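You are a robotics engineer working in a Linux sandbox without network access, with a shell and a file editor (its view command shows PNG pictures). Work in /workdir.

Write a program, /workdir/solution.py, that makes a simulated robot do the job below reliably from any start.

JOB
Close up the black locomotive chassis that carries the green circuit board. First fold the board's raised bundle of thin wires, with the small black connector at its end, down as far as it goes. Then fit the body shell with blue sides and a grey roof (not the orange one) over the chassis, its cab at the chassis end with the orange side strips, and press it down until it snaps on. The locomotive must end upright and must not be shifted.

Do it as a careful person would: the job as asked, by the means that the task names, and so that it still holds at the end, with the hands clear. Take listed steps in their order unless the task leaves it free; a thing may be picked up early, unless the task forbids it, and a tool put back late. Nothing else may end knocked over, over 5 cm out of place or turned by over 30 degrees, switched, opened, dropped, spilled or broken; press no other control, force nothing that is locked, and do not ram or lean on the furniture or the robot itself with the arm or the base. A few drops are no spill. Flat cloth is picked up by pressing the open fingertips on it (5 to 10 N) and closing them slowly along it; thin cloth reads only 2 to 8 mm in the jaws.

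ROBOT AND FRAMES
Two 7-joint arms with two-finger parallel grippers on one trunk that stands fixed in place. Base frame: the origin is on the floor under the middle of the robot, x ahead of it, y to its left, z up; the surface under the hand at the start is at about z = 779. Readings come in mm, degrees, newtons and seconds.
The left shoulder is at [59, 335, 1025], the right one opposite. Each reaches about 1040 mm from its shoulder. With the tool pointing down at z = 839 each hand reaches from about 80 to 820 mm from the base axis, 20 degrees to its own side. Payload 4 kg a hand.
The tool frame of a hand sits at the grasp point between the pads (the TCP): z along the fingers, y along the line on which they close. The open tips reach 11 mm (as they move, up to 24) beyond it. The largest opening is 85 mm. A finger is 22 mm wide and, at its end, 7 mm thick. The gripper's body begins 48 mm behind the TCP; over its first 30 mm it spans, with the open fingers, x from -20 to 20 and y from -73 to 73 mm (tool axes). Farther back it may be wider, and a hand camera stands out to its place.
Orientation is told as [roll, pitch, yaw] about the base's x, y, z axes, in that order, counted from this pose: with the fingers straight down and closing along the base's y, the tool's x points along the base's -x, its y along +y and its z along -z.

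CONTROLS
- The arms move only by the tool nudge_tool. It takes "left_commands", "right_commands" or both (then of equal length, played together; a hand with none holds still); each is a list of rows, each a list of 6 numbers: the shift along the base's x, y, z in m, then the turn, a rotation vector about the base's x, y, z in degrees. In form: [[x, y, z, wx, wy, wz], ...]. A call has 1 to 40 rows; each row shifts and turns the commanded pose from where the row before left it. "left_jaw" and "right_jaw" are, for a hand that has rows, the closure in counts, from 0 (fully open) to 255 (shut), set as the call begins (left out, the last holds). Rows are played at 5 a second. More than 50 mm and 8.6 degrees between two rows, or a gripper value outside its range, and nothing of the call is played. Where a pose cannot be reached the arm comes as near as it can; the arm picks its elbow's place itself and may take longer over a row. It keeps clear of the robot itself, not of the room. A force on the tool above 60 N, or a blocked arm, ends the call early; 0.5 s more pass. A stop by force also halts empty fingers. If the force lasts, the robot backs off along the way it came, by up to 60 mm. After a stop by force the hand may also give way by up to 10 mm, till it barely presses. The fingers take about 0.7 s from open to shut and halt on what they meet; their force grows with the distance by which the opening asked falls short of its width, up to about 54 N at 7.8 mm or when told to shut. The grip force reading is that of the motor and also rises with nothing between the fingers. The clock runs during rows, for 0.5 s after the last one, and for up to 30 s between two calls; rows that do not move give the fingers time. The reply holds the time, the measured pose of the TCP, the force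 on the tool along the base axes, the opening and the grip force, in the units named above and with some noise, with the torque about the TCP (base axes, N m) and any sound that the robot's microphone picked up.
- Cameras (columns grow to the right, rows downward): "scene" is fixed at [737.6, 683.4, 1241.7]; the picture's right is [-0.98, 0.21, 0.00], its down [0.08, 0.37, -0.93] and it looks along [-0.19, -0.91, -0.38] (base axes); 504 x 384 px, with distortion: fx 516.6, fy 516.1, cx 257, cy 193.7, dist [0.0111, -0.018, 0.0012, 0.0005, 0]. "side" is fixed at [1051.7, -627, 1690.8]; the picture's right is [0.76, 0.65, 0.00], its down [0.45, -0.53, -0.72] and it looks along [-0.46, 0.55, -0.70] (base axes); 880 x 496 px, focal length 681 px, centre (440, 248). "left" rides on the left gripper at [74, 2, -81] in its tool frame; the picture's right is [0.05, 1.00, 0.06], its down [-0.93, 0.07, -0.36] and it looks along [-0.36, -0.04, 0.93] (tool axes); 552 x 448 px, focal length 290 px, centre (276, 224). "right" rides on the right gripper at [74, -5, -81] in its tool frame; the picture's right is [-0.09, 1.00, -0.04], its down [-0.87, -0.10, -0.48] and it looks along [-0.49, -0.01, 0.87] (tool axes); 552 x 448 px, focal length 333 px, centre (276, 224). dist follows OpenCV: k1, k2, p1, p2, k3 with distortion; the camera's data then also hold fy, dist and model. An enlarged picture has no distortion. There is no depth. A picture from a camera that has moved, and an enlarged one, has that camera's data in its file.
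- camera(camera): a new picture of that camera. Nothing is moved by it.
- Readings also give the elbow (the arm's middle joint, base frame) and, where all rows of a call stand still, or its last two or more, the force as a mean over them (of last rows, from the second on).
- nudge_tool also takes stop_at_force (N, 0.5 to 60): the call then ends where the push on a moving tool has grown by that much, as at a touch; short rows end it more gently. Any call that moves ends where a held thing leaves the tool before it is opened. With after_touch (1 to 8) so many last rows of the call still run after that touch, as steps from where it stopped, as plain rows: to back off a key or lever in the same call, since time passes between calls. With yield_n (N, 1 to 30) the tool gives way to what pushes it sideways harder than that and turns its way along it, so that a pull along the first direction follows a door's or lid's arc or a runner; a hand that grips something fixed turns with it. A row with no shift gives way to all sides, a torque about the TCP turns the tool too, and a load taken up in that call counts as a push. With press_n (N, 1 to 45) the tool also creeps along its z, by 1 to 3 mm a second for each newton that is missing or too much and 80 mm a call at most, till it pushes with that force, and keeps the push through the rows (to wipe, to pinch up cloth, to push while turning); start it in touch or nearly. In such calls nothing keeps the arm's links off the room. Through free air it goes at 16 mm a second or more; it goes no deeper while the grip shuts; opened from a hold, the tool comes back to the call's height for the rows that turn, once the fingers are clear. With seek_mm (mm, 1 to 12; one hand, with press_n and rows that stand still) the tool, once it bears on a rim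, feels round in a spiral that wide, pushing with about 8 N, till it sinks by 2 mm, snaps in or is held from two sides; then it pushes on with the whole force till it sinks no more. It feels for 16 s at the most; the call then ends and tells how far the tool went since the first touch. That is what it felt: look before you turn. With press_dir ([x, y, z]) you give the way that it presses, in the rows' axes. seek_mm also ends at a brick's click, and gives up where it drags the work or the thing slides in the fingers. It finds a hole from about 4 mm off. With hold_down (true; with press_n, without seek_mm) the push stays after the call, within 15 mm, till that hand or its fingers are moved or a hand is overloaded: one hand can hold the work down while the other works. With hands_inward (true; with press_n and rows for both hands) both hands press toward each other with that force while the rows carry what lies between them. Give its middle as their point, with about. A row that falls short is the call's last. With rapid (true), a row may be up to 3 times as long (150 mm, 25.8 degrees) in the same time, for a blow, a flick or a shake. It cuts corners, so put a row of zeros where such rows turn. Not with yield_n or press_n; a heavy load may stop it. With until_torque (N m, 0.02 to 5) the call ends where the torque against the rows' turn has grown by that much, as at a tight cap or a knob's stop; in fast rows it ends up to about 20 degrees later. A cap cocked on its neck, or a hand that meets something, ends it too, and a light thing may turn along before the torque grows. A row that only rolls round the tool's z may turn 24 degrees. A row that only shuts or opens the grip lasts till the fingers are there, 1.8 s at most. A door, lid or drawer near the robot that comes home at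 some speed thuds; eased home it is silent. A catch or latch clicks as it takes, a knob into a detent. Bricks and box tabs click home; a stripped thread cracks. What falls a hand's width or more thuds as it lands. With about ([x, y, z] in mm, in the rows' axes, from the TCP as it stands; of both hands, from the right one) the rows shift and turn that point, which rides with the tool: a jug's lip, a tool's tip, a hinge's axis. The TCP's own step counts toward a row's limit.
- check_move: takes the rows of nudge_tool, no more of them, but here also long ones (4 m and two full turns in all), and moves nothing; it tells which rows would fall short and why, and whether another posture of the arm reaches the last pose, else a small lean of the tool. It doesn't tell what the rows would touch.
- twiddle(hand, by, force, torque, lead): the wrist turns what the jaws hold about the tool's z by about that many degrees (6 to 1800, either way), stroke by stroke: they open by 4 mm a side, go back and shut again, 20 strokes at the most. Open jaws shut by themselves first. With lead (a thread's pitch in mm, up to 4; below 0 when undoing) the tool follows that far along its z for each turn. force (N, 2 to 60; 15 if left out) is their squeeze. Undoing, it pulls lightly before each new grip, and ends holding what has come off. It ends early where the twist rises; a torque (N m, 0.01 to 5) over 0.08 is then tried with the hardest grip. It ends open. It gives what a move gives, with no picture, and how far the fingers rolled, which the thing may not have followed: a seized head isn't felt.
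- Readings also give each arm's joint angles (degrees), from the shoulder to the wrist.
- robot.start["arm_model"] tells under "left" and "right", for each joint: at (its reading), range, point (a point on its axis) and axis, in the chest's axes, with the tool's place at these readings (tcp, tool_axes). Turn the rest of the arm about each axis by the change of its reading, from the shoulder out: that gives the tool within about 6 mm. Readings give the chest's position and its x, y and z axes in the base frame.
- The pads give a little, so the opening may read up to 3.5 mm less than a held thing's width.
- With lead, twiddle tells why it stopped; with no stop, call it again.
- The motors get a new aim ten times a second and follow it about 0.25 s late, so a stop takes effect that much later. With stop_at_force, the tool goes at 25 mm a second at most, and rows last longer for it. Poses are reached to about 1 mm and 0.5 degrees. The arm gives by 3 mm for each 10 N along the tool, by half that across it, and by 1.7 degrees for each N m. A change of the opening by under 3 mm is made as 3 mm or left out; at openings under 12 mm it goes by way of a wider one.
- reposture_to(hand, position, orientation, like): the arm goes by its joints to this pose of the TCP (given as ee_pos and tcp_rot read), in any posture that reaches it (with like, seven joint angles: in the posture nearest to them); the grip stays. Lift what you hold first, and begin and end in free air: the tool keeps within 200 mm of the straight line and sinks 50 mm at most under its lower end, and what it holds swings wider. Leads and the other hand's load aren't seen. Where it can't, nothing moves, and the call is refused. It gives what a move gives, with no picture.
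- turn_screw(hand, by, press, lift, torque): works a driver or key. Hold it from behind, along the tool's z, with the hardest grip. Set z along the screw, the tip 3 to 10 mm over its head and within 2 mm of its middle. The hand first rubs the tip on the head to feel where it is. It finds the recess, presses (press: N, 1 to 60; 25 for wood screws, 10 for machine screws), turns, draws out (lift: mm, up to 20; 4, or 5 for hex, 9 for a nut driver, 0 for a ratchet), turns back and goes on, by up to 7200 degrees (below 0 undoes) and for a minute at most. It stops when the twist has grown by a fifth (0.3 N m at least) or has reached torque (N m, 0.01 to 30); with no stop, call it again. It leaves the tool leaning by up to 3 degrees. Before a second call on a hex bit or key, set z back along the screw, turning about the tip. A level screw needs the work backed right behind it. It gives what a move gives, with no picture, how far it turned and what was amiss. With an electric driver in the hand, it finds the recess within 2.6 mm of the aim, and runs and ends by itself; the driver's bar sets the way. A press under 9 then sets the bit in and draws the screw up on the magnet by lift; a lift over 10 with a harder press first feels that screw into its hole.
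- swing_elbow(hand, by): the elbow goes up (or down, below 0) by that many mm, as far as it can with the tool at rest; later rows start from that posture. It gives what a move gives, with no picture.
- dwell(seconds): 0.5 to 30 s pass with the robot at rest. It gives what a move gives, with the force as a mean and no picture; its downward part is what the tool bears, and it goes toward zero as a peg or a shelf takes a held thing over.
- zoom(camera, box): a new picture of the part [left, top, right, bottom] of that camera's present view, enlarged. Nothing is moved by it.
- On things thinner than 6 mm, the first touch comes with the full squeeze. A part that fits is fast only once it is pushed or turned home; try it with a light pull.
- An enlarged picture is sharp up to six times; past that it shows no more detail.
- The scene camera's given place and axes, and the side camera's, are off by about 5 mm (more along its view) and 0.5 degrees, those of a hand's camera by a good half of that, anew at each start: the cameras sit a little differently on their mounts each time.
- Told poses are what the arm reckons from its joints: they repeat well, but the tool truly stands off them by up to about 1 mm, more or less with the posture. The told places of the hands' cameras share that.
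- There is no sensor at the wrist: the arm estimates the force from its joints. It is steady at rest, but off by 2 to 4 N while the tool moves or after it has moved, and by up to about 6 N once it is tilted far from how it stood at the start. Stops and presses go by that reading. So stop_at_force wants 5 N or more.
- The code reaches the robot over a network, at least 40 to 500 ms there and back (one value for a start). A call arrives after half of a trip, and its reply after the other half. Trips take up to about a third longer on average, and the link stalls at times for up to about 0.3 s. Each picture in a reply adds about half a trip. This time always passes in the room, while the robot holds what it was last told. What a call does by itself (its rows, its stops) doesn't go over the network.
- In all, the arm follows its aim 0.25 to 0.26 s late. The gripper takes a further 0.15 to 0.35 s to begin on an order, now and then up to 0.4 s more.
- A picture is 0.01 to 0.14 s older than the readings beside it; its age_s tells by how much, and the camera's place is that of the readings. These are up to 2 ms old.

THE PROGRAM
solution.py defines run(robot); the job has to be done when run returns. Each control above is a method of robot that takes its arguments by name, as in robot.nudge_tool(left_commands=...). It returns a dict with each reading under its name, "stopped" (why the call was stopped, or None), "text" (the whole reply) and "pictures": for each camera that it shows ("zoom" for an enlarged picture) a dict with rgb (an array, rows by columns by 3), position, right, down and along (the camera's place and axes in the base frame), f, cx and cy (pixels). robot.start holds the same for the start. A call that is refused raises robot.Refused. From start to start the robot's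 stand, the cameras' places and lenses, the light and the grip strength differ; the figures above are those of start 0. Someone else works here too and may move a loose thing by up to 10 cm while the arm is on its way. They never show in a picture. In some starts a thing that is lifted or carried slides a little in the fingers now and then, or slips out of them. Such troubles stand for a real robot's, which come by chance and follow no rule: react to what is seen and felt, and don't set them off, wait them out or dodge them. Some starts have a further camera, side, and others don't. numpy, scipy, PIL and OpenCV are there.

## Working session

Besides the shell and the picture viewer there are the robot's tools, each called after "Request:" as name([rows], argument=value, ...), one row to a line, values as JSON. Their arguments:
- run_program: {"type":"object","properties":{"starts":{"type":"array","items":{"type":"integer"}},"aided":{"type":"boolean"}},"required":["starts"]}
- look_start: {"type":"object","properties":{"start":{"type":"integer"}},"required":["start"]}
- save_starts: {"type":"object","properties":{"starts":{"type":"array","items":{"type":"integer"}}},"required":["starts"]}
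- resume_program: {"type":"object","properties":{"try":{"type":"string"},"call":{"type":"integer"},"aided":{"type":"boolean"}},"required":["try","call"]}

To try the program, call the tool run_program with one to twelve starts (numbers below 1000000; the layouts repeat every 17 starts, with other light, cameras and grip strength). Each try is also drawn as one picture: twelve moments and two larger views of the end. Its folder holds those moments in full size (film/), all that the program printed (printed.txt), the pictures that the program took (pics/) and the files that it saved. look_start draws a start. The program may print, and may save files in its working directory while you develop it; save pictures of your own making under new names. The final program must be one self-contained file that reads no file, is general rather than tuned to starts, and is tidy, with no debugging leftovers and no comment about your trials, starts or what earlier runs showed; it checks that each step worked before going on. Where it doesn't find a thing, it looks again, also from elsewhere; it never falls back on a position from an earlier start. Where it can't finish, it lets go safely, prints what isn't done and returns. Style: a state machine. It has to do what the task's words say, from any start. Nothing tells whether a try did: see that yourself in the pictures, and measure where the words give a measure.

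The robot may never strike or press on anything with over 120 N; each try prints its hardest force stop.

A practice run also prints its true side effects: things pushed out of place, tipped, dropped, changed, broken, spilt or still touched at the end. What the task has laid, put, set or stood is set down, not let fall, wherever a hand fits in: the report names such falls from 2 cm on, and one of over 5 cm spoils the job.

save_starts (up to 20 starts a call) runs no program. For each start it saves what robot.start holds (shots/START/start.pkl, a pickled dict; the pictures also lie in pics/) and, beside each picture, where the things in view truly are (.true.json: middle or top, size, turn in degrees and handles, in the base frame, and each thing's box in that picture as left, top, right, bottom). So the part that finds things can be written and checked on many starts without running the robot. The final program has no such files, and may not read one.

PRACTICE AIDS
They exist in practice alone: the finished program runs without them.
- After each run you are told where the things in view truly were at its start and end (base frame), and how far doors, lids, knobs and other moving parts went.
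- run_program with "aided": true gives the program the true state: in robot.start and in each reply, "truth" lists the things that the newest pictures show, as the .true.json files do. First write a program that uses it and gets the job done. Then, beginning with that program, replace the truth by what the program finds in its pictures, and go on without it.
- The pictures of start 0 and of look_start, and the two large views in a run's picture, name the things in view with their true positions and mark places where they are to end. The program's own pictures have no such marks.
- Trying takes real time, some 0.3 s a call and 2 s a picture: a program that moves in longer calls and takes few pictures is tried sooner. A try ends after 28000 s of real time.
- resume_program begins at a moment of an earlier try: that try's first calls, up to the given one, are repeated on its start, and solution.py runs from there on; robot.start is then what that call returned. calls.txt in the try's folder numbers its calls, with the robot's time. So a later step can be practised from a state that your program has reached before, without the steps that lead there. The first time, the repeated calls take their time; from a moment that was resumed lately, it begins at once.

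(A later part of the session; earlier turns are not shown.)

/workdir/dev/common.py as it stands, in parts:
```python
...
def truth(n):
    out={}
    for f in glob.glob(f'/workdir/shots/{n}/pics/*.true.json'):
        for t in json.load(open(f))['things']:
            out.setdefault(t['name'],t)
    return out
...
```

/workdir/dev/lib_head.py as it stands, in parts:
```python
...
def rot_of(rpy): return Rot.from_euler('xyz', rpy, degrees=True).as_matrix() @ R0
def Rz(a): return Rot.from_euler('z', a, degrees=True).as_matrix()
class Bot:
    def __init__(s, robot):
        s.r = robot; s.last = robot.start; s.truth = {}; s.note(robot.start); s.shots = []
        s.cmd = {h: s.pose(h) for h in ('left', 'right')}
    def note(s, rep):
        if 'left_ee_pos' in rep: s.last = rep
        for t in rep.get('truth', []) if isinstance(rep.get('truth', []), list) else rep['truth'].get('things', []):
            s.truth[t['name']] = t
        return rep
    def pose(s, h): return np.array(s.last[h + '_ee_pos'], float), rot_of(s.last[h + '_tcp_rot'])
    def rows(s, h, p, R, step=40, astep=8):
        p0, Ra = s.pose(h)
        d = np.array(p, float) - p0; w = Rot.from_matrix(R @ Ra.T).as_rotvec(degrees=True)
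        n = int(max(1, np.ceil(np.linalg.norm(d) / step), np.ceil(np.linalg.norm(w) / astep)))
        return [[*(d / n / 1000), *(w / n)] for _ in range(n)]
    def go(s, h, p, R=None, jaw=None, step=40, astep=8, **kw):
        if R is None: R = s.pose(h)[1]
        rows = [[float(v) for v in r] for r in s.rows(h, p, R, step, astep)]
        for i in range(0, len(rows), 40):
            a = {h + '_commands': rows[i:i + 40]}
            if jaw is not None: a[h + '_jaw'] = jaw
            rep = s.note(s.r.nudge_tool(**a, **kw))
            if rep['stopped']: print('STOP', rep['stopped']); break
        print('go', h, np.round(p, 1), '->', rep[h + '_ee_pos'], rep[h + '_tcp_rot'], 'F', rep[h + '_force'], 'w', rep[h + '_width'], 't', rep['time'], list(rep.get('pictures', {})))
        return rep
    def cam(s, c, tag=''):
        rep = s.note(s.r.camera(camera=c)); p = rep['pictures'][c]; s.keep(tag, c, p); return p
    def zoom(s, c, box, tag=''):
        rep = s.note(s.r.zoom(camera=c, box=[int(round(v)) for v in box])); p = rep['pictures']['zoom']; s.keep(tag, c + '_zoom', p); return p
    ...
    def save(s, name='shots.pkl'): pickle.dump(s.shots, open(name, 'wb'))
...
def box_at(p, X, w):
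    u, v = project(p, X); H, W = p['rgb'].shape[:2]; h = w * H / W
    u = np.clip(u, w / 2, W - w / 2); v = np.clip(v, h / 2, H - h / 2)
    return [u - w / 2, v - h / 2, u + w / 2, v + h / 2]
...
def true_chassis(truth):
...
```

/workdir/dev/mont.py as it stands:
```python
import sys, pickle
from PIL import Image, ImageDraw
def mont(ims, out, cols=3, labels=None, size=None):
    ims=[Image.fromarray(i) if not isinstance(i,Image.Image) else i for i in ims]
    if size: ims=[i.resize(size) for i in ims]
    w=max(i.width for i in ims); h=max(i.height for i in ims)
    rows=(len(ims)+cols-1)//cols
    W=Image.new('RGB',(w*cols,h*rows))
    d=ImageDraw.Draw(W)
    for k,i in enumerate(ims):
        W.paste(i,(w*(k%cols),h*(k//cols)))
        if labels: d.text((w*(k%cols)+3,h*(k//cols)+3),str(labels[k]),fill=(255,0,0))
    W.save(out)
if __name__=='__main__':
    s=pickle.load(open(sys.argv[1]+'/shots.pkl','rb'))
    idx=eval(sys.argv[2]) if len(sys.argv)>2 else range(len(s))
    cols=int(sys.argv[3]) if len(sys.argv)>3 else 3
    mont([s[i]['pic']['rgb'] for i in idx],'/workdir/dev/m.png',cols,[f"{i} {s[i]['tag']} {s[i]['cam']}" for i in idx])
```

Request:
run_program(starts=[1], aided=true)

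```text
start 1: the program ran to its end; ended at 66 s after 55 calls; force stops 0; side effects: none; picture: runs/004_start1/film.png
truly, at the start (base frame, mm): wire harness middle [643.0, 89.0, 845.0], turned to -40.0 degrees (shut -100.0, open 0.0); locomotive chassis middle [650.0, 38.0, 814.0], turned -80.0 degrees; blue spare shell middle [453.0, -21.0, 792.0], turned -96.0 degrees; harness socket middle [641.0, 102.0, 851.0], turned to -25.0 degrees (shut -25.0, open 90.0); steel probe middle [539.0, -22.0, 777.0], turned -117.0 degrees; rear coupler middle [669.0, -67.0, 802.0], turned to 0.0 degrees (shut 0.0, open 18.0); sound decoder middle [650.0, 41.0, 834.0], turned -80.0 degrees; rear truck swivel middle [661.0, -22.0, 805.0], turned to -0.0 degrees (shut 0.0, open 9.0); rear truck middle [661.0, -25.0, 801.0], turned to 0.0 degrees (shut 0.0, open 4.0); front truck swivel middle [638.0, 104.0, 805.0], turned to -0.0 degrees (shut 0.0, open 9.0); front truck middle [638.0, 107.0, 801.0], turned to -0.0 degrees (shut 0.0, open 4.0); five-pin plug middle [675.0, 90.0, 833.0], turned -63.0 degrees; rear truck leading wheelset middle [658.0, -7.0, 796.0], turned to 0.0 degrees (shut 0.0, open 360.0); motor flywheel middle [649.0, 43.0, 819.0], turned to 0.0 degrees (shut 0.0, open 360.0); roller stand middle [664.0, -38.0, 784.0], turned -80.0 degrees; headlight lead middle [700.0, 99.0, 843.0]
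truly, at the end (base frame, mm): wire harness middle [643.0, 89.0, 845.0], turned to -40.0 degrees (shut -100.0, open 0.0); locomotive chassis middle [650.0, 38.0, 814.0], turned -80.0 degrees; harness socket middle [641.0, 102.0, 851.0], turned to -25.0 degrees (shut -25.0, open 90.0); sound decoder middle [650.0, 41.0, 834.0], turned -80.0 degrees; five-pin plug middle [675.0, 90.0, 833.0], turned -63.0 degrees; motor flywheel middle [649.0, 43.0, 819.0], turned to 0.0 degrees (shut 0.0, open 360.0); headlight lead middle [700.0, 99.0, 843.0]; front truck swivel middle [638.0, 104.0, 805.0], turned to -0.0 degrees (shut 0.0, open 9.0); rear lamp lead middle [705.0, 77.0, 837.0]; speaker lead middle [710.0, 75.0, 839.0]; front truck middle [638.0, 107.0, 801.0], turned to -0.0 degrees (shut 0.0, open 4.0); locomotive shell middle [714.0, 80.0, 839.0], turned -81.0 degrees; front truck trailing wheelset middle [641.0, 89.0, 796.0], turned to -0.0 degrees (shut 0.0, open 360.0); front truck leading wheelset middle [636.0, 119.0, 796.0], turned to -0.0 degrees (shut 0.0, open 360.0); roller stand middle [641.0, 89.0, 784.0], turned -80.0 degrees; roller stand middle [636.0, 119.0, 784.0], turned -80.0 degrees
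truly, parts that move: wire harness turns from -100 (shut) to 0 (open) degrees: -40 at the start, -40 to -40 on the way, -40 at the end; harness socket turns from -25 (shut) to 90 (open) degrees: -25 at the start, -25 to -25 on the way, -25 at the end; rear coupler turns from 0 (shut) to 18 (open) degrees: 0 at the start, 0 to 0 on the way, 0 at the end; rear truck swivel turns from 0 (shut) to 9 (open) degrees: -0 at the start, -0 to -0 on the way, -0 at the end; rear truck turns from 0 (shut) to 4 (open) degrees: 0 at the start, 0 to 0 on the way, 0 at the end; front truck swivel turns from 0 (shut) to 9 (open) degrees: -0 at the start, -0 to -0 on the way, -0 at the end; front truck turns from 0 (shut) to 4 (open) degrees: -0 at the start, -0 to -0 on the way, -0 at the end; rear truck leading wheelset turns from 0 (shut) to 360 (open) degrees: 0 at the start, 0 to 0 on the way, 0 at the end
982.3] [0.0, -0.1, -58.7] [1.2, 0.6, 1.8] [2.0, 74.1, -111.6, 57.6, 87.3, 116.4, 175.4] 43.0
   dwell [588.2, 80.4, 982.3] [0.0, -0.1, -58.7] [1.1, 0.8, 1.8] [2.0, 74.1, -111.6, 57.6, 87.3, 116.4, 175.4] 44.6
z-1 [588.1, 80.1, 982.6] [0.0, -0.1, -58.7] [1.4, 0.3, 1.6] [2.3, 74.6, -112.9, 57.6, 88.5, 117.2, 175.4] 45.4
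   dwell [588.2, 80.2, 982.8] [0.0, -0.1, -58.7] [1.4, 0.4, 1.4] [2.3, 74.6, -112.9, 57.5, 88.5, 117.2, 175.4] 47.0
yaw+1 [588.3, 80.5, 982.4] [0.0, 0.0, -58.7] [1.3, 0.7, 1.5] [2.1, 74.0, -111.5, 57.5, 87.3, 116.4, 175.5] 47.8
   dwell [588.2, 80.2, 982.7] [0.0, -0.1, -58.7] [1.3, 0.8, 1.5] [2.1, 74.0, -111.5, 57.5, 87.3, 116.4, 175.5] 49.5
yaw+1 [588.3, 80.5, 982.7] [0.1, -0.1, -58.7] [1.3, 0.5, 1.1] [1.8, 73.4, -110.2, 57.5, 86.1, 115.6, 175.5] 50.2
   dwell [588.2, 80.4, 982.5] [0.0, -0.1, -58.7] [1.2, 0.5, 1.2] [1.8, 73.5, -110.2, 57.5, 86.1, 115.6, 175.6] 51.9
yaw+1 [588.0, 80.3, 982.8] [0.0, -0.1, -58.7] [1.0, 1.2, 1.4] [1.6, 72.9, -108.9, 57.5, 84.8, 114.7, 175.6] 52.7
   dwell [588.2, 80.4, 982.5] [0.0, -0.1, -58.7] [1.0, 0.9, 1.3] [1.6, 72.9, -108.9, 57.5, 84.9, 114.7, 175.7] 54.3
yaw+1 [588.2, 80.4, 982.5] [0.0, -0.1, -58.2] [0.8, 1.1, 1.6] [1.5, 72.9, -108.9, 57.5, 84.8, 114.7, 175.2] 55.1
   dwell [588.2, 80.4, 982.6] [0.0, -0.1, -58.2] [0.9, 1.0, 1.5] [1.5, 72.9, -108.9, 57.5, 84.8, 114.7, 175.2] 56.7
yaw-1 [588.2, 80.3, 982.6] [0.0, -0.1, -58.2] [0.9, 0.8, 1.5] [1.5, 72.9, -108.9, 57.5, 84.8, 114.7, 175.2] 57.5
   dwell [588.2, 80.3, 982.6] [0.0, -0.1, -58.2] [0.7, 0.9, 1.6] [1.5, 72.9, -108.9, 57.5, 84.8, 114.7, 175.2] 59.1
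yaw-1 [588.4, 80.5, 982.5] [0.0, -0.1, -58.7] [0.3, 0.4, 1.8] [1.7, 73.3, -109.8, 57.6, 85.7, 115.2, 175.6] 59.9
   dwell [588.2, 80.4, 982.6] [0.0, -0.1, -58.7] [0.7, 0.5, 1.8] [1.7, 73.2, -109.8, 57.6, 85.6, 115.2, 175.6] 61.5
yaw-1 [587.9, 80.2, 982.4] [0.0, -0.1, -58.8] [0.4, 0.3, 1.4] [2.0, 73.9, -111.1, 57.5, 86.8, 116.1, 175.5] 62.3
   dwell [588.2, 80.4, 982.6] [0.0, -0.1, -58.7] [0.4, 0.2, 1.4] [1.9, 73.8, -111.1, 57.5, 86.8, 116.1, 175.5] 63.9
yaw-1 [588.2, 80.1, 982.7] [0.0, -0.1, -58.7] [0.8, -0.1, 1.7] [2.2, 74.4, -112.4, 57.5, 88.1, 116.9, 175.4] 64.7
   dwell [588.2, 80.3, 982.6] [0.0, -0.1, -58.7] [0.5, -0.1, 1.7] [2.2, 74.4, -112.4, 57.5, 88.1, 116.9, 175.4] 66.3
{'position': array([ 548.9,  144.4, 1066.4]), 'right': array([0.8212, 0.5697, 0.031 ]), 'down': array([ 0.5163, -0.7652,  0.3846]), 'along': array([ 0.2428, -0.2999, -0.9226]), 'f': 318.0, 'cx': 276.0, 'cy': 224.0, 'age_s': 0.102}
```

```bash
cd /workdir && cat runs/004_start1/printed.txt | cut -c1-250
```

```text
go left [650.2  38.2 934.1] -> [587.7, 80.1, 983.0] [0.0, -0.1, -58.7] F [1.3, 0.7, 1.7] w 85.3 t 3.5 []
time: 3.5
left_ee_pos: [587.7, 80.1, 983.0]
left_tcp_rot: [0.0, -0.1, -58.7]
left_force: [1.3, 0.7, 1.7]
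left_moment: [-0.08, 0.36, 0.21]
left_width: 85.3
left_finger_force: 0.1
left_joint angles: [2.4, 74.7, -113.3, 57.6, 88.9, 117.5, 175.3]
left_elbow: [465.0, 327.0, 1141.1]
left hand out of reach, approached as far as the arm can: row 8 (row 8: joint 6, 7 at its end (1 is at the shoulder); short by 22.0 mm and 5.0 degrees)
right_ee_pos: [429.8, -162.8, 1093.1]
right_tcp_rot: [0.0, 0.0, 0.0]
right_force: [-0.6, 0.2, 0.3]
right_moment: [0.01, -0.12, 0.02]
right_width: 85.3
right_finger_force: 0.1
right_joint angles: [-5.2, 16.8, -40.4, 82.1, 10.8, 85.0, 145.1]
right_elbow: [176.8, -348.0, 1429.0]
left joints allow a turn about the tool's z of: [0.0, -350.0]
chest position: [0.1, -0.1, 1024.7]
chest axes: [[1.0, 0.0, 0.0], [0.0, 1.0, 0.0], [0.0, 0.0, 1.0]]
dwell [587.8, 80.2, 983.3] [0.0, -0.1, -58.7] [1.2, 0.6, 1.7] [2.4, 74.7, -113.3, 57.6, 88.8, 117.5, 175.3] 4.8
dwell [587.7, 80.2, 983.2] [0.0, -0.1, -58.7] [1.2, 0.6, 1.8] [2.4, 74.7, -113.3, 57.6, 88.8, 117.5, 175.3] 5.9
dwell [587.7, 80.2, 983.2] [0.0, -0.1, -58.7] [1.2, 0.7, 1.9] [2.4, 74.7, -113.3, 57.6, 88.8, 117.5, 175.3] 7.0
zero [587.8, 80.2, 983.2] [0.0, -0.1, -58.7] [1.3, 0.6, 1.8] [2.4, 74.7, -113.3, 57.6, 88.8, 117.5, 175.3] 7.8
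zero [587.8, 80.2, 983.2] [0.0, -0.1, -58.7] [1.2, 0.8, 1.8] [2.4, 74.7, -113.3, 57.6, 88.8, 117.5, 175.3] 8.6
x+1 [587.7, 80.2, 983.2] [0.0, -0.1, -58.7] [1.2, 0.5, 1.9] [2.4, 74.7, -113.3, 57.6, 88.8, 117.5, 175.3] 9.4
   dwell [587.7, 80.2, 983.2] [0.0, -0.1, -58.7] [1.4, 0.5, 1.8] [2.4, 74.7, -113.3, 57.6, 88.8, 117.5, 175.3] 11.0
x+1 [587.7, 80.2, 983.2] [0.0, -0.1, -58.7] [1.4, 0.7, 1.8] [2.4, 74.7, -113.3, 57.6, 88.8, 117.5, 175.3] 11.8
   dwell [587.7, 80.2, 983.2] [0.0, -0.1, -58.7] [1.3, 0.6, 1.8] [2.4, 74.7, -113.3, 57.6, 88.8, 117.5, 175.3] 13.4
x+1 [588.1, 81.1, 982.3] [0.0, -0.1, -58.7] [1.3, 0.4, 1.9] [2.2, 74.8, -113.2, 57.7, 88.8, 117.4, 175.3] 14.2
   dwell [588.0, 81.0, 982.3] [0.0, -0.1, -58.7] [0.9, 0.5, 1.7] [2.3, 74.8, -113.2, 57.7, 88.8, 117.4, 175.3] 15.8
x+1 [588.9, 80.5, 982.3] [0.0, -0.1, -58.7] [0.6, 0.4, 1.8] [2.4, 74.8, -113.1, 57.4, 88.9, 117.4, 175.5] 16.6
   dwell [589.0, 80.6, 982.4] [0.0, -0.1, -58.7] [0.8, 0.5, 2.1] [2.4, 74.8, -113.1, 57.4, 88.9, 117.4, 175.5] 18.2
x-1 [589.0, 80.6, 982.4] [0.0, -0.1, -58.7] [0.7, 0.4, 1.9] [2.4, 74.8, -113.1, 57.4, 88.9, 117.4, 175.5] 19.0
   dwell [589.0, 80.6, 982.4] [0.0, -0.1, -58.7] [0.8, 0.4, 2.0] [2.4, 74.8, -113.1, 57.4, 88.9, 117.4, 175.5] 20.6
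x-1 [587.9, 80.4, 982.3] [0.0, -0.1, -58.7] [1.5, 0.5, 1.8] [2.3, 74.7, -113.1, 57.6, 88.8, 117.4, 175.3] 21.4
   dwell [588.0, 80.4, 982.3] [0.0, -0.1, -58.7] [1.4, 0.5, 2.0] [2.3, 74.7, -113.1, 57.6, 88.8, 117.4, 175.3] 23.1
x-1 [588.0, 80.4, 982.3] [0.0, -0.1, -58.7] [1.3, 0.3, 2.0] [2.3, 74.7, -113.1, 57.6, 88.8, 117.4, 175.3] 23.9
   dwell [588.0, 80.4, 982.3] [0.0, -0.1, -58.7] [1.3, 0.2, 2.0] [2.3, 74.7, -113.1, 57.6, 88.8, 117.4, 175.3] 25.4
x-1 [588.0, 80.4, 982.3] [0.0, -0.1, -58.7] [1.3, 0.2, 1.9] [2.3, 74.7, -113.1, 57.6, 88.8, 117.4, 175.3] 26.3
   dwell [588.0, 80.4, 982.3] [0.0, -0.1, -58.7] [1.1, 0.5, 2.0] [2.3, 74.7, -113.1, 57.6, 88.8, 117.4, 175.3] 27.9
z+1 [588.0, 80.4, 982.3] [0.0, -0.1, -58.7] [1.3, 0.2, 2.1] [2.3, 74.7, -113.1, 57.6, 88.8, 117.4, 175.3] 28.6
   dwell [588.0, 80.4, 982.3] [0.0, -0.1, -58.7] [1.3, 0.4, 2.0] [2.3, 74.7, -113.1, 57.6, 88.8, 117.4, 175.3] 30.2
z+1 [588.0, 80.4, 982.3] [0.0, -0.1, -58.7] [1.4, 0.2, 1.8] [2.3, 74.7, -113.1, 57.6, 88.8, 117.4, 175.3] 31.1
   dwell [588.0, 80.4, 982.3] [0.0, -0.1, -58.7] [1.2, 0.4, 2.0] [2.3, 74.7, -113.1, 57.6, 88.8, 117.4, 175.3] 32.7
z+1 [588.2, 80.8, 981.0] [0.0, 0.0, -58.7] [1.1, 0.3, 1.8] [2.0, 74.2, -111.5, 57.7, 87.4, 116.3, 175.4] 33.5
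   dwell [588.1, 80.5, 981.2] [0.0, -0.1, -58.7] [1.0, 0.3, 1.6] [2.0, 74.2, -111.6, 57.7, 87.4, 116.3, 175.4] 35.1
z+1 [588.1, 80.5, 981.2] [0.0, -0.1, -58.7] [1.1, 0.2, 1.7] [2.0, 74.2, -111.6, 57.7, 87.4, 116.3, 175.4] 35.9
   dwell [588.1, 80.5, 981.2] [0.0, -0.1, -58.7] [0.9, 0.2, 1.6] [2.0, 74.2, -111.6, 57.7, 87.4, 116.3, 175.4] 37.5
z-1 [588.1, 80.5, 981.2] [0.0, -0.1, -58.7] [0.9, 0.2, 1.7] [2.0, 74.2, -111.6, 57.7, 87.4, 116.3, 175.4] 38.2
   dwell [588.1, 80.5, 981.2] [0.0, -0.1, -58.7] [1.0, 0.2, 1.7] [2.0, 74.2, -111.6, 57.7, 87.4, 116.3, 175.4] 39.9
z-1 [588.1, 80.5, 981.2] [0.0, -0.1, -58.7] [1.1, 0.1, 1.8] [2.0, 74.2, -111.6, 57.7, 87.4, 116.3, 175.4] 40.6
   dwell [588.1, 80.5, 981.2] [0.0, -0.1, -58.7] [0.8, 0.1, 1.7] [2.0, 74.2, -111.6, 57.7, 87.4, 116.3, 175.4] 42.2
z-1 [588.2, 80.3, 982.3] [0.0, -0.1, -58.7] [1.2, 0.6, 1.8] [2.0, 74.1, -111.6, 57.6, 87.3, 116.4, 175.4] 43.0
   dwell [588.2, 80.4, 982.3] [0.0, -0.1, -58.7] [1.1, 0.8, 1.8] [2.0, 74.1, -111.6, 57.6, 87.3, 116.4, 175.4] 44.6
z-1 [588.1, 80.1, 982.6] [0.0, -0.1, -58.7] [1.4, 0.3, 1.6] [2.3, 74.6, -112.9, 57.6, 88.5, 117.2, 175.4] 45.4
   dwell [588.2, 80.2, 982.8] [0.0, -0.1, -58.7] [1.4, 0.4, 1.4] [2.3, 74.6, -112.9, 57.5, 88.5, 117.2, 175.4] 47.0
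yaw+1 [588.3, 80.5, 982.4] [0.0, 0.0, -58.7] [1.3, 0.7, 1.5] [2.1, 74.0, -111.5, 57.5, 87.3, 116.4, 175.5] 47.8
   dwell [588.2, 80.2, 982.7] [0.0, -0.1, -58.7] [1.3, 0.8, 1.5] [2.1, 74.0, -111.5, 57.5, 87.3, 116.4, 175.5] 49.5
yaw+1 [588.3, 80.5, 982.7] [0.1, -0.1, -58.7] [1.3, 0.5, 1.1] [1.8, 73.4, -110.2, 57.5, 86.1, 115.6, 175.5] 50.2
   dwell [588.2, 80.4, 982.5] [0.0, -0.1, -58.7] [1.2, 0.5, 1.2] [1.8, 73.5, -110.2, 57.5, 86.1, 115.6, 175.6] 51.9
yaw+1 [588.0, 80.3, 982.8] [0.0, -0.1, -58.7] [1.0, 1.2, 1.4] [1.6, 72.9, -108.9, 57.5, 84.8, 114.7, 175.6] 52.7
   dwell [588.2, 80.4, 982.5] [0.0, -0.1, -58.7] [1.0, 0.9, 1.3] [1.6, 72.9, -108.9, 57.5, 84.9, 114.7, 175.7] 54.3
yaw+1 [588.2, 80.4, 982.5] [0.0, -0.1, -58.2] [0.8, 1.1, 1.6] [1.5, 72.9, -108.9, 57.5, 84.8, 114.7, 175.2] 55.1
   dwell [588.2, 80.4, 982.6] [0.0, -0.1, -58.2] [0.9, 1.0, 1.5] [1.5, 72.9, -108.9, 57.5, 84.8, 114.7, 175.2] 56.7
yaw-1 [588.2, 80.3, 982.6] [0.0, -0.1, -58.2] [0.9, 0.8, 1.5] [1.5, 72.9, -108.9, 57.5, 84.8, 114.7, 175.2] 57.5
   dwell [588.2, 80.3, 982.6] [0.0, -0.1, -58.2] [0.7, 0.9, 1.6] [1.5, 72.9, -108.9, 57.5, 84.8, 114.7, 175.2] 59.1
yaw-1 [588.4, 80.5, 982.5] [0.0, -0.1, -58.7] [0.3, 0.4, 1.8] [1.7, 73.3, -109.8, 57.6, 85.7, 115.2, 175.6] 59.9
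   dwell [588.2, 80.4, 982.6] [0.0, -0.1, -58.7] [0.7, 0.5, 1.8] [1.7, 73.2, -109.8, 57.6, 85.6, 115.2, 175.6] 61.5
yaw-1 [587.9, 80.2, 982.4] [0.0, -0.1, -58.8] [0.4, 0.3, 1.4] [2.0, 73.9, -111.1, 57.5, 86.8, 116.1, 175.5] 62.3
   dwell [588.2, 80.4, 982.6] [0.0, -0.1, -58.7] [0.4, 0.2, 1.4] [1.9, 73.8, -111.1, 57.5, 86.8, 116.1, 175.5] 63.9
yaw-1 [588.2, 80.1, 982.7] [0.0, -0.1, -58.7] [0.8, -0.1, 1.7] [2.2, 74.4, -112.4, 57.5, 88.1, 116.9, 175.4] 64.7
   dwell [588.2, 80.3, 982.6] [0.0, -0.1, -58.7] [0.5, -0.1, 1.7] [2.2, 74.4, -112.4, 57.5, 88.1, 116.9, 175.4] 66.3
{'position': array([ 548.9,  144.4, 1066.4]), 'right': array([0.8212, 0.5697, 0.031 ]), 'down': array([ 0.5163, -0.7652,  0.3846]), 'along': array([ 0.2428, -0.2999, -0.9226]), 'f': 318.0, 'cx': 276.0, 'cy': 224.0, 'age_s': 0.102}
```

```bash
cd /workdir && python3 - <<'E'
s=open('dev/lib_head.py').read()
s=s.replace("        p0, Ra = s.pose(h)\n","        p0, Ra = s.cmd[h]\n")
s=s.replace("        if R is None: R = s.pose(h)[1]\n","        if R is None: R = s.cmd[h][1]\n")
s=s.replace("""            if rep['stopped']: print('STOP', rep['stopped']); break
""","""            if rep['stopped']: print('STOP', rep['stopped']); break
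        s.cmd[h] = s.pose(h) if rep['stopped'] else (np.array(p, float), R)
        for l in rep['text'].splitlines():
            if not l.startswith(('left_', 'right_', 'time', 'chest', 'left joints', 'right joints')): print('   !!', l)
        if s.quiet: return rep
""")
s=s.replace("s.shots = []\n","s.shots = []; s.quiet = False\n")
open('dev/lib_head.py','w').write(s)
E
cat dev/lib_head.py > solution.py; cat >> solution.py <<'E'
def run(robot):
    b = Bot(robot)
    C, yaw = true_chassis(b.truth); A = Rz(yaw)
    sh = b.truth['blue spare shell']; S = np.array(sh['centre']); syaw = sh['yaw'] + 180; B = Rz(syaw)
    R = rot_of([0, 0, yaw - 90])
    b.go('left', C + A @ [59, -2, 120], R, jaw=255)
    b.go('left', C + A @ [59, -2, 70], R, jaw=255)
    b.go('left', C + A @ [59, -2, 42.8], R, step=3)
    b.go('left', C + A @ [59, -2, 120], R)
    b.cam('left'); print(b.truth['wire harness'], b.truth['harness socket'])
    R = rot_of([0, 0, syaw])
    b.go('left', S + [0, 0, 100], R, jaw=110)
    b.cam('left', 'above')
    b.go('left', S + [0, 0, 17], R, step=15)
    b.go('left', S + [0, 0, 17], R, jaw=205)
    b.cam('left', 'grip'); print(b.last['left_finger_force'])
    b.go('left', S + [0, 0, 100], R, step=15)
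    b.cam('left', 'lift'); print(b.truth['blue spare shell'])
    R = rot_of([0, 0, yaw])
    b.go('left', C + A @ [2.7, 0, 78], R, step=25)
    b.go('right', C + A @ [-30, 100, 60], Rz(yaw - 90 + 15) @ rot_of([0, -50, 0]))
    p = b.cam('right', 'watch')
    box = box_at(p, C + A @ [0, 0, 22], 400)
    b.cam('left', 'hover')
    b.quiet = True
    for z in [70, 62, 58, 54, 50, 46, 42, 39.5, 37, 34.5, 32, 29.5, 27, 24.5, 22]:
        rep = b.go('left', C + A @ [2.7, 0, z], R, step=4)
        rep = b.note(robot.dwell(seconds=0.5))
        b.zoom('right', box, f'z{z}')
        sh = b.truth['blue spare shell']
        print(z, (A.T @ (b.pose('left')[0] - C)).round(1), rep['left_tcp_rot'], (A.T @ rep['left_force']).round(1), (A.T @ rep['left_moment']).round(2), (A.T @ (sh['centre'] - C)).round(1), sh['yaw'], sh['tilt'], b.truth['locomotive chassis']['centre'])
        if rep['left_force'][2] > 30: break
    b.cam('left', 'down')
    b.go('left', b.pose('left')[0], R)
    b.go('left', b.cmd['left'][0], R, jaw=140)
    b.go('left', C + A @ [0, 0, 120], R, step=15)
    b.zoom('right', box, 'after')
    for x in (-70, 0, 70): b.zoom('right', box_at(p, C + A @ [x, 0, 10], 150), 'after')
    b.cam('left', 'after')
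    b.save()
E
```

```text
(no output)
```

Request:
run_program(starts=[1], aided=true)

```text
start 1: the program ran to its end; ended at 61 s after 70 calls; force stops 0; side effects: none; picture: runs/005_start1/film.png
truly, at the start (base frame, mm): wire harness middle [643.0, 89.0, 845.0], turned to -40.0 degrees (shut -100.0, open 0.0); locomotive chassis middle [650.0, 38.0, 814.0], turned -80.0 degrees; blue spare shell middle [453.0, -21.0, 792.0], turned -96.0 degrees; harness socket middle [641.0, 102.0, 851.0], turned to -25.0 degrees (shut -25.0, open 90.0); steel probe middle [539.0, -22.0, 777.0], turned -117.0 degrees; rear coupler middle [669.0, -67.0, 802.0], turned to 0.0 degrees (shut 0.0, open 18.0); sound decoder middle [650.0, 41.0, 834.0], turned -80.0 degrees; rear truck swivel middle [661.0, -22.0, 805.0], turned to -0.0 degrees (shut 0.0, open 9.0); rear truck middle [661.0, -25.0, 801.0], turned to 0.0 degrees (shut 0.0, open 4.0); front truck swivel middle [638.0, 104.0, 805.0], turned to -0.0 degrees (shut 0.0, open 9.0); front truck middle [638.0, 107.0, 801.0], turned to -0.0 degrees (shut 0.0, open 4.0); five-pin plug middle [675.0, 90.0, 833.0], turned -63.0 degrees; rear truck leading wheelset middle [658.0, -7.0, 796.0], turned to 0.0 degrees (shut 0.0, open 360.0); motor flywheel middle [649.0, 43.0, 819.0], turned to 0.0 degrees (shut 0.0, open 360.0); roller stand middle [664.0, -38.0, 784.0], turned -80.0 degrees; headlight lead middle [700.0, 99.0, 843.0]
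truly, at the end (base frame, mm): wire harness middle [644.0, 88.0, 835.0], turned to -99.1 degrees (shut -100.0, open 0.0); locomotive chassis middle [651.0, 39.0, 814.0], turned -80.0 degrees; steel probe middle [539.0, -22.0, 777.0], turned -117.0 degrees; sound decoder middle [650.0, 42.0, 834.0], turned -80.0 degrees; blue spare shell middle [650.0, 40.0, 830.0], turned -80.0 degrees; motor flywheel middle [650.0, 44.0, 819.0], turned to -0.9 degrees (shut 0.0, open 360.0); five-pin plug middle [675.0, 90.0, 833.0], turned -63.0 degrees; rear lamp lead middle [705.0, 77.0, 837.0]; speaker lead middle [710.0, 75.0, 839.0]; headlight lead middle [700.0, 99.0, 843.0]; harness socket middle [642.0, 100.0, 828.0], turned to -24.9 degrees (shut -25.0, open 90.0); locomotive shell middle [714.0, 80.0, 839.0], turned -81.0 degrees; rear truck leading wheelset middle [659.0, -6.0, 796.0], turned to -0.1 degrees (shut 0.0, open 360.0); rear truck middle [662.0, -24.0, 801.0], turned to 0.0 degrees (shut 0.0, open 4.0); boxed speaker middle [731.0, 17.0, 832.0], turned -81.0 degrees; rear truck trailing wheelset middle [664.0, -37.0, 796.0], turned to -0.1 degrees (shut 0.0, open 360.0)
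truly, parts that move: wire harness turns from -100 (shut) to 0 (open) degrees: -40 at the start, -99.1 to -40 on the way, -99.1 at the end; harness socket turns from -25 (shut) to 90 (open) degrees: -25 at the start, -25 to -24.9 on the way, -24.9 at the end; rear coupler turns from 0 (shut) to 18 (open) degrees: 0 at the start, 0 to 0 on the way, 0 at the end; rear truck swivel turns from 0 (shut) to 9 (open) degrees: -0 at the start, -0.2 to -0 on the way, -0 at the end; rear truck turns from 0 (shut) to 4 (open) degrees: 0 at the start, 0 to 0 on the way, 0 at the end; front truck swivel turns from 0 (shut) to 9 (open) degrees: -0 at the start, -0 to -0 on the way, -0 at the end; front truck turns from 0 (shut) to 4 (open) degrees: -0 at the start, -0 to -0 on the way, -0 at the end; rear truck leading wheelset turns from 0 (shut) to 360 (open) degrees: 0 at the start, -0.1 to 0 on the way, -0.1 at the end
 [453. -21. 809.] -> [452.4, -21.1, 809.0] [0.0, -0.1, 84.3] F [0.8, -0.6, 2.4] w 49.0 t 13.0 []
go left [453. -21. 809.] -> [452.8, -21.4, 810.2] [0.0, -0.1, 84.3] F [0.8, -0.1, 1.4] w 22.8 t 14.9 []
60.6
go left [453. -21. 892.] -> [452.6, -21.1, 892.4] [0.0, -0.1, 84.2] F [1.4, -0.5, -0.3] w 22.8 t 16.9 []
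{'name': 'blue spare shell', 'centre': [453.0, -21.0, 875.0], 'size': [184.0, 35.0, 36.0], 'yaw': -96.0, 'tilt': 0, 'foot_top_z': [857.0, 892.0]}
go left [649.7  40.9 892.1] -> [649.9, 40.8, 892.3] [0.1, 0.1, 100.0] F [0.4, -0.1, 1.4] w 22.8 t 19.6 []
go right [557.   -8.9 874.1] -> [557.2, -8.6, 874.1] [-0.2, -50.0, 25.2] F [0.7, -0.3, 2.4] w 85.3 t 23.1 []
70 [ 2.5 -0.2 70.6] [0.1, 0.1, 100.0] [-0.8 -0.3  2.4] [ 0.05 -0.16  0.26] [ 2.7 -0.3 50.9] -80.0 0 [650.0, 38.0, 814.0]
62 [ 2.2 -0.4 62.6] [0.1, 0.1, 100.0] [-0.7  0.1  3.2] [0.05 0.01 0.41] [ 2.7 -0.3 42.9] -80.0 0 [650.0, 38.0, 814.0]
58 [ 2.2 -0.5 58.5] [0.1, 0.1, 100.0] [-1.5 -0.9  2.6] [ 0.22 -0.12  0.12] [ 2.7 -0.3 38.9] -80.0 0 [650.0, 38.0, 814.0]
54 [ 2.3 -0.3 54.3] [0.1, 0.1, 99.9] [-0.4 -0.3  1.5] [ 0.27 -0.08  0.27] [ 2.7 -0.3 34.9] -80.0 0 [650.0, 38.0, 814.0]
50 [ 2.  -0.4 50.6] [0.1, 0.1, 100.0] [-0.4 -0.1  2.2] [0.2  0.03 0.24] [ 2.7 -0.3 30.9] -80.0 0 [650.0, 38.0, 814.0]
46 [ 2.5 -0.4 46.8] [0.1, 0.1, 100.0] [-0.  -0.2  2.5] [0.05 0.01 0.2 ] [ 2.7 -0.3 26.9] -80.0 0 [650.0, 38.0, 814.0]
42 [ 2.5 -0.5 42.6] [0.1, 0.1, 100.0] [-0.  -0.1  2.8] [0.06 0.06 0.14] [ 2.7 -0.3 22.9] -80.0 0 [650.0, 38.0, 814.0]
39.5 [ 2.5 -0.3 40.2] [0.1, 0.1, 100.0] [-0.2 -0.3  3.1] [0.06 0.05 0.19] [ 2.7 -0.3 19.9] -80.0 0 [650.0, 38.0, 814.0]
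37 [ 2.3 -0.3 37.8] [0.1, 0.1, 100.0] [-1.4 -0.3  2.6] [ 0.12 -0.25  0.27] [ 2.7 -0.3 17.9] -80.0 0 [650.0, 39.0, 814.0]
34.5 [ 2.4 -0.5 36.3] [0.1, 0.0, 100.0] [-1.2 -0.2  5.4] [ 0.11 -0.35  0.2 ] [ 2.7 -0.3 15.9] -80.0 0 [650.0, 39.0, 814.0]
   !! heard: snap
32 [ 2.  -0.4 35.5] [0.0, -0.1, 100.0] [-1.4 -0.7  6.7] [ 0.22 -0.43  0.25] [ 1.8 -0.1 15.9] -80.0 0 [650.0, 39.0, 814.0]
29.5 [ 1.9 -0.5 35.4] [0.0, -0.1, 100.0] [-0.3  0.6 10.5] [ 0.26 -0.46  0.24] [ 1.8 -0.1 14.9] -80.0 0 [650.0, 39.0, 814.0]
27 [ 1.8 -0.5 35.3] [0.0, -0.1, 100.0] [ 0.3  1.6 13.1] [ 0.28 -0.5   0.24] [ 1.8 -0.1 14.9] -80.0 0 [651.0, 39.0, 814.0]
24.5 [ 1.8 -0.4 35.3] [-0.1, 0.0, 100.0] [ 0.1  1.4 16.5] [ 0.32 -0.55  0.27] [ 1.8 -0.1 14.9] -80.0 0 [651.0, 39.0, 814.0]
22 [ 1.7 -0.7 35.3] [0.1, 0.0, 99.9] [ 0.9  3.3 19.2] [ 0.47 -0.58  0.29] [ 1.6 -1.1 14.9] -80.0 0 [651.0, 39.0, 814.0]
```

```bash
cd /workdir && cat runs/005_start1/printed.txt | cut -c1-450 | head -24
```

```text
go left [641.8  96.7 934.1] -> [641.6, 96.5, 934.2] [0.1, 0.0, 10.0] F [1.9, 0.0, 2.6] w 0.0 t 2.2 []
go left [641.8  96.7 884.1] -> [641.7, 97.3, 885.1] [0.0, -0.2, 10.0] F [0.9, 0.8, 2.4] w 0.0 t 3.2 []
go left [641.8  96.7 856.9] -> [641.9, 97.2, 857.2] [0.0, -0.1, 10.0] F [1.1, -0.3, 2.4] w 0.0 t 5.8 []
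go left [641.8  96.7 934.1] -> [641.7, 97.2, 935.0] [0.0, -0.2, 10.0] F [1.4, 0.7, 2.5] w 0.0 t 7.5 []
{'name': 'wire harness', 'centre': [643.0, 87.0, 835.0], 'handles': [[642.0, 95.0, 830.0]], 'moves': 'turns', 'axis': [0.98, 0.18, 0.0], 'pivot': [645.0, 80.0, 842.0], 'now': -99.0, 'shut_open': [-100.0, 0.0]} {'name': 'harness socket', 'centre': [642.0, 99.0, 828.0], 'handles': [[642.0, 101.0, 827.0]], 'moves': 'turns', 'axis': [0.95, 0.21, 0.23], 'pivot': [642.0, 95.0, 830.0], 'now': -24.9, 'shut_open': [-25.0, 90.0]}
go left [453. -21. 892.] -> [452.6, -21.3, 892.4] [0.0, -0.2, 83.8] F [2.7, 1.0, 1.5] w 49.0 t 11.1 []
go left [453. -21. 809.] -> [452.4, -21.1, 809.0] [0.0, -0.1, 84.3] F [0.8, -0.6, 2.4] w 49.0 t 13.0 []
go left [453. -21. 809.] -> [452.8, -21.4, 810.2] [0.0, -0.1, 84.3] F [0.8, -0.1, 1.4] w 22.8 t 14.9 []
60.6
go left [453. -21. 892.] -> [452.6, -21.1, 892.4] [0.0, -0.1, 84.2] F [1.4, -0.5, -0.3] w 22.8 t 16.9 []
{'name': 'blue spare shell', 'centre': [453.0, -21.0, 875.0], 'size': [184.0, 35.0, 36.0], 'yaw': -96.0, 'tilt': 0, 'foot_top_z': [857.0, 892.0]}
go left [649.7  40.9 892.1] -> [649.9, 40.8, 892.3] [0.1, 0.1, 100.0] F [0.4, -0.1, 1.4] w 22.8 t 19.6 []
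go right [557.   -8.9 874.1] -> [557.2, -8.6, 874.1] [-0.2, -50.0, 25.2] F [0.7, -0.3, 2.4] w 85.3 t 23.1 []
70 [ 2.5 -0.2 70.6] [0.1, 0.1, 100.0] [-0.8 -0.3  2.4] [ 0.05 -0.16  0.26] [ 2.7 -0.3 50.9] -80.0 0 [650.0, 38.0, 814.0]
62 [ 2.2 -0.4 62.6] [0.1, 0.1, 100.0] [-0.7  0.1  3.2] [0.05 0.01 0.41] [ 2.7 -0.3 42.9] -80.0 0 [650.0, 38.0, 814.0]
58 [ 2.2 -0.5 58.5] [0.1, 0.1, 100.0] [-1.5 -0.9  2.6] [ 0.22 -0.12  0.12] [ 2.7 -0.3 38.9] -80.0 0 [650.0, 38.0, 814.0]
54 [ 2.3 -0.3 54.3] [0.1, 0.1, 99.9] [-0.4 -0.3  1.5] [ 0.27 -0.08  0.27] [ 2.7 -0.3 34.9] -80.0 0 [650.0, 38.0, 814.0]
50 [ 2.  -0.4 50.6] [0.1, 0.1, 100.0] [-0.4 -0.1  2.2] [0.2  0.03 0.24] [ 2.7 -0.3 30.9] -80.0 0 [650.0, 38.0, 814.0]
46 [ 2.5 -0.4 46.8] [0.1, 0.1, 100.0] [-0.  -0.2  2.5] [0.05 0.01 0.2 ] [ 2.7 -0.3 26.9] -80.0 0 [650.0, 38.0, 814.0]
42 [ 2.5 -0.5 42.6] [0.1, 0.1, 100.0] [-0.  -0.1  2.8] [0.06 0.06 0.14] [ 2.7 -0.3 22.9] -80.0 0 [650.0, 38.0, 814.0]
39.5 [ 2.5 -0.3 40.2] [0.1, 0.1, 100.0] [-0.2 -0.3  3.1] [0.06 0.05 0.19] [ 2.7 -0.3 19.9] -80.0 0 [650.0, 38.0, 814.0]
37 [ 2.3 -0.3 37.8] [0.1, 0.1, 100.0] [-1.4 -0.3  2.6] [ 0.12 -0.25  0.27] [ 2.7 -0.3 17.9] -80.0 0 [650.0, 39.0, 814.0]
34.5 [ 2.4 -0.5 36.3] [0.1, 0.0, 100.0] [-1.2 -0.2  5.4] [ 0.11 -0.35  0.2 ] [ 2.7 -0.3 15.9] -80.0 0 [650.0, 39.0, 814.0]
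   !! heard: snap
```

```bash
cd /workdir && python3 dev/mont.py runs/005_start1 "[1,2,4,5,6,10,15,20,21,22,23,24,25,26]" 4
```

```text
(no output)
```

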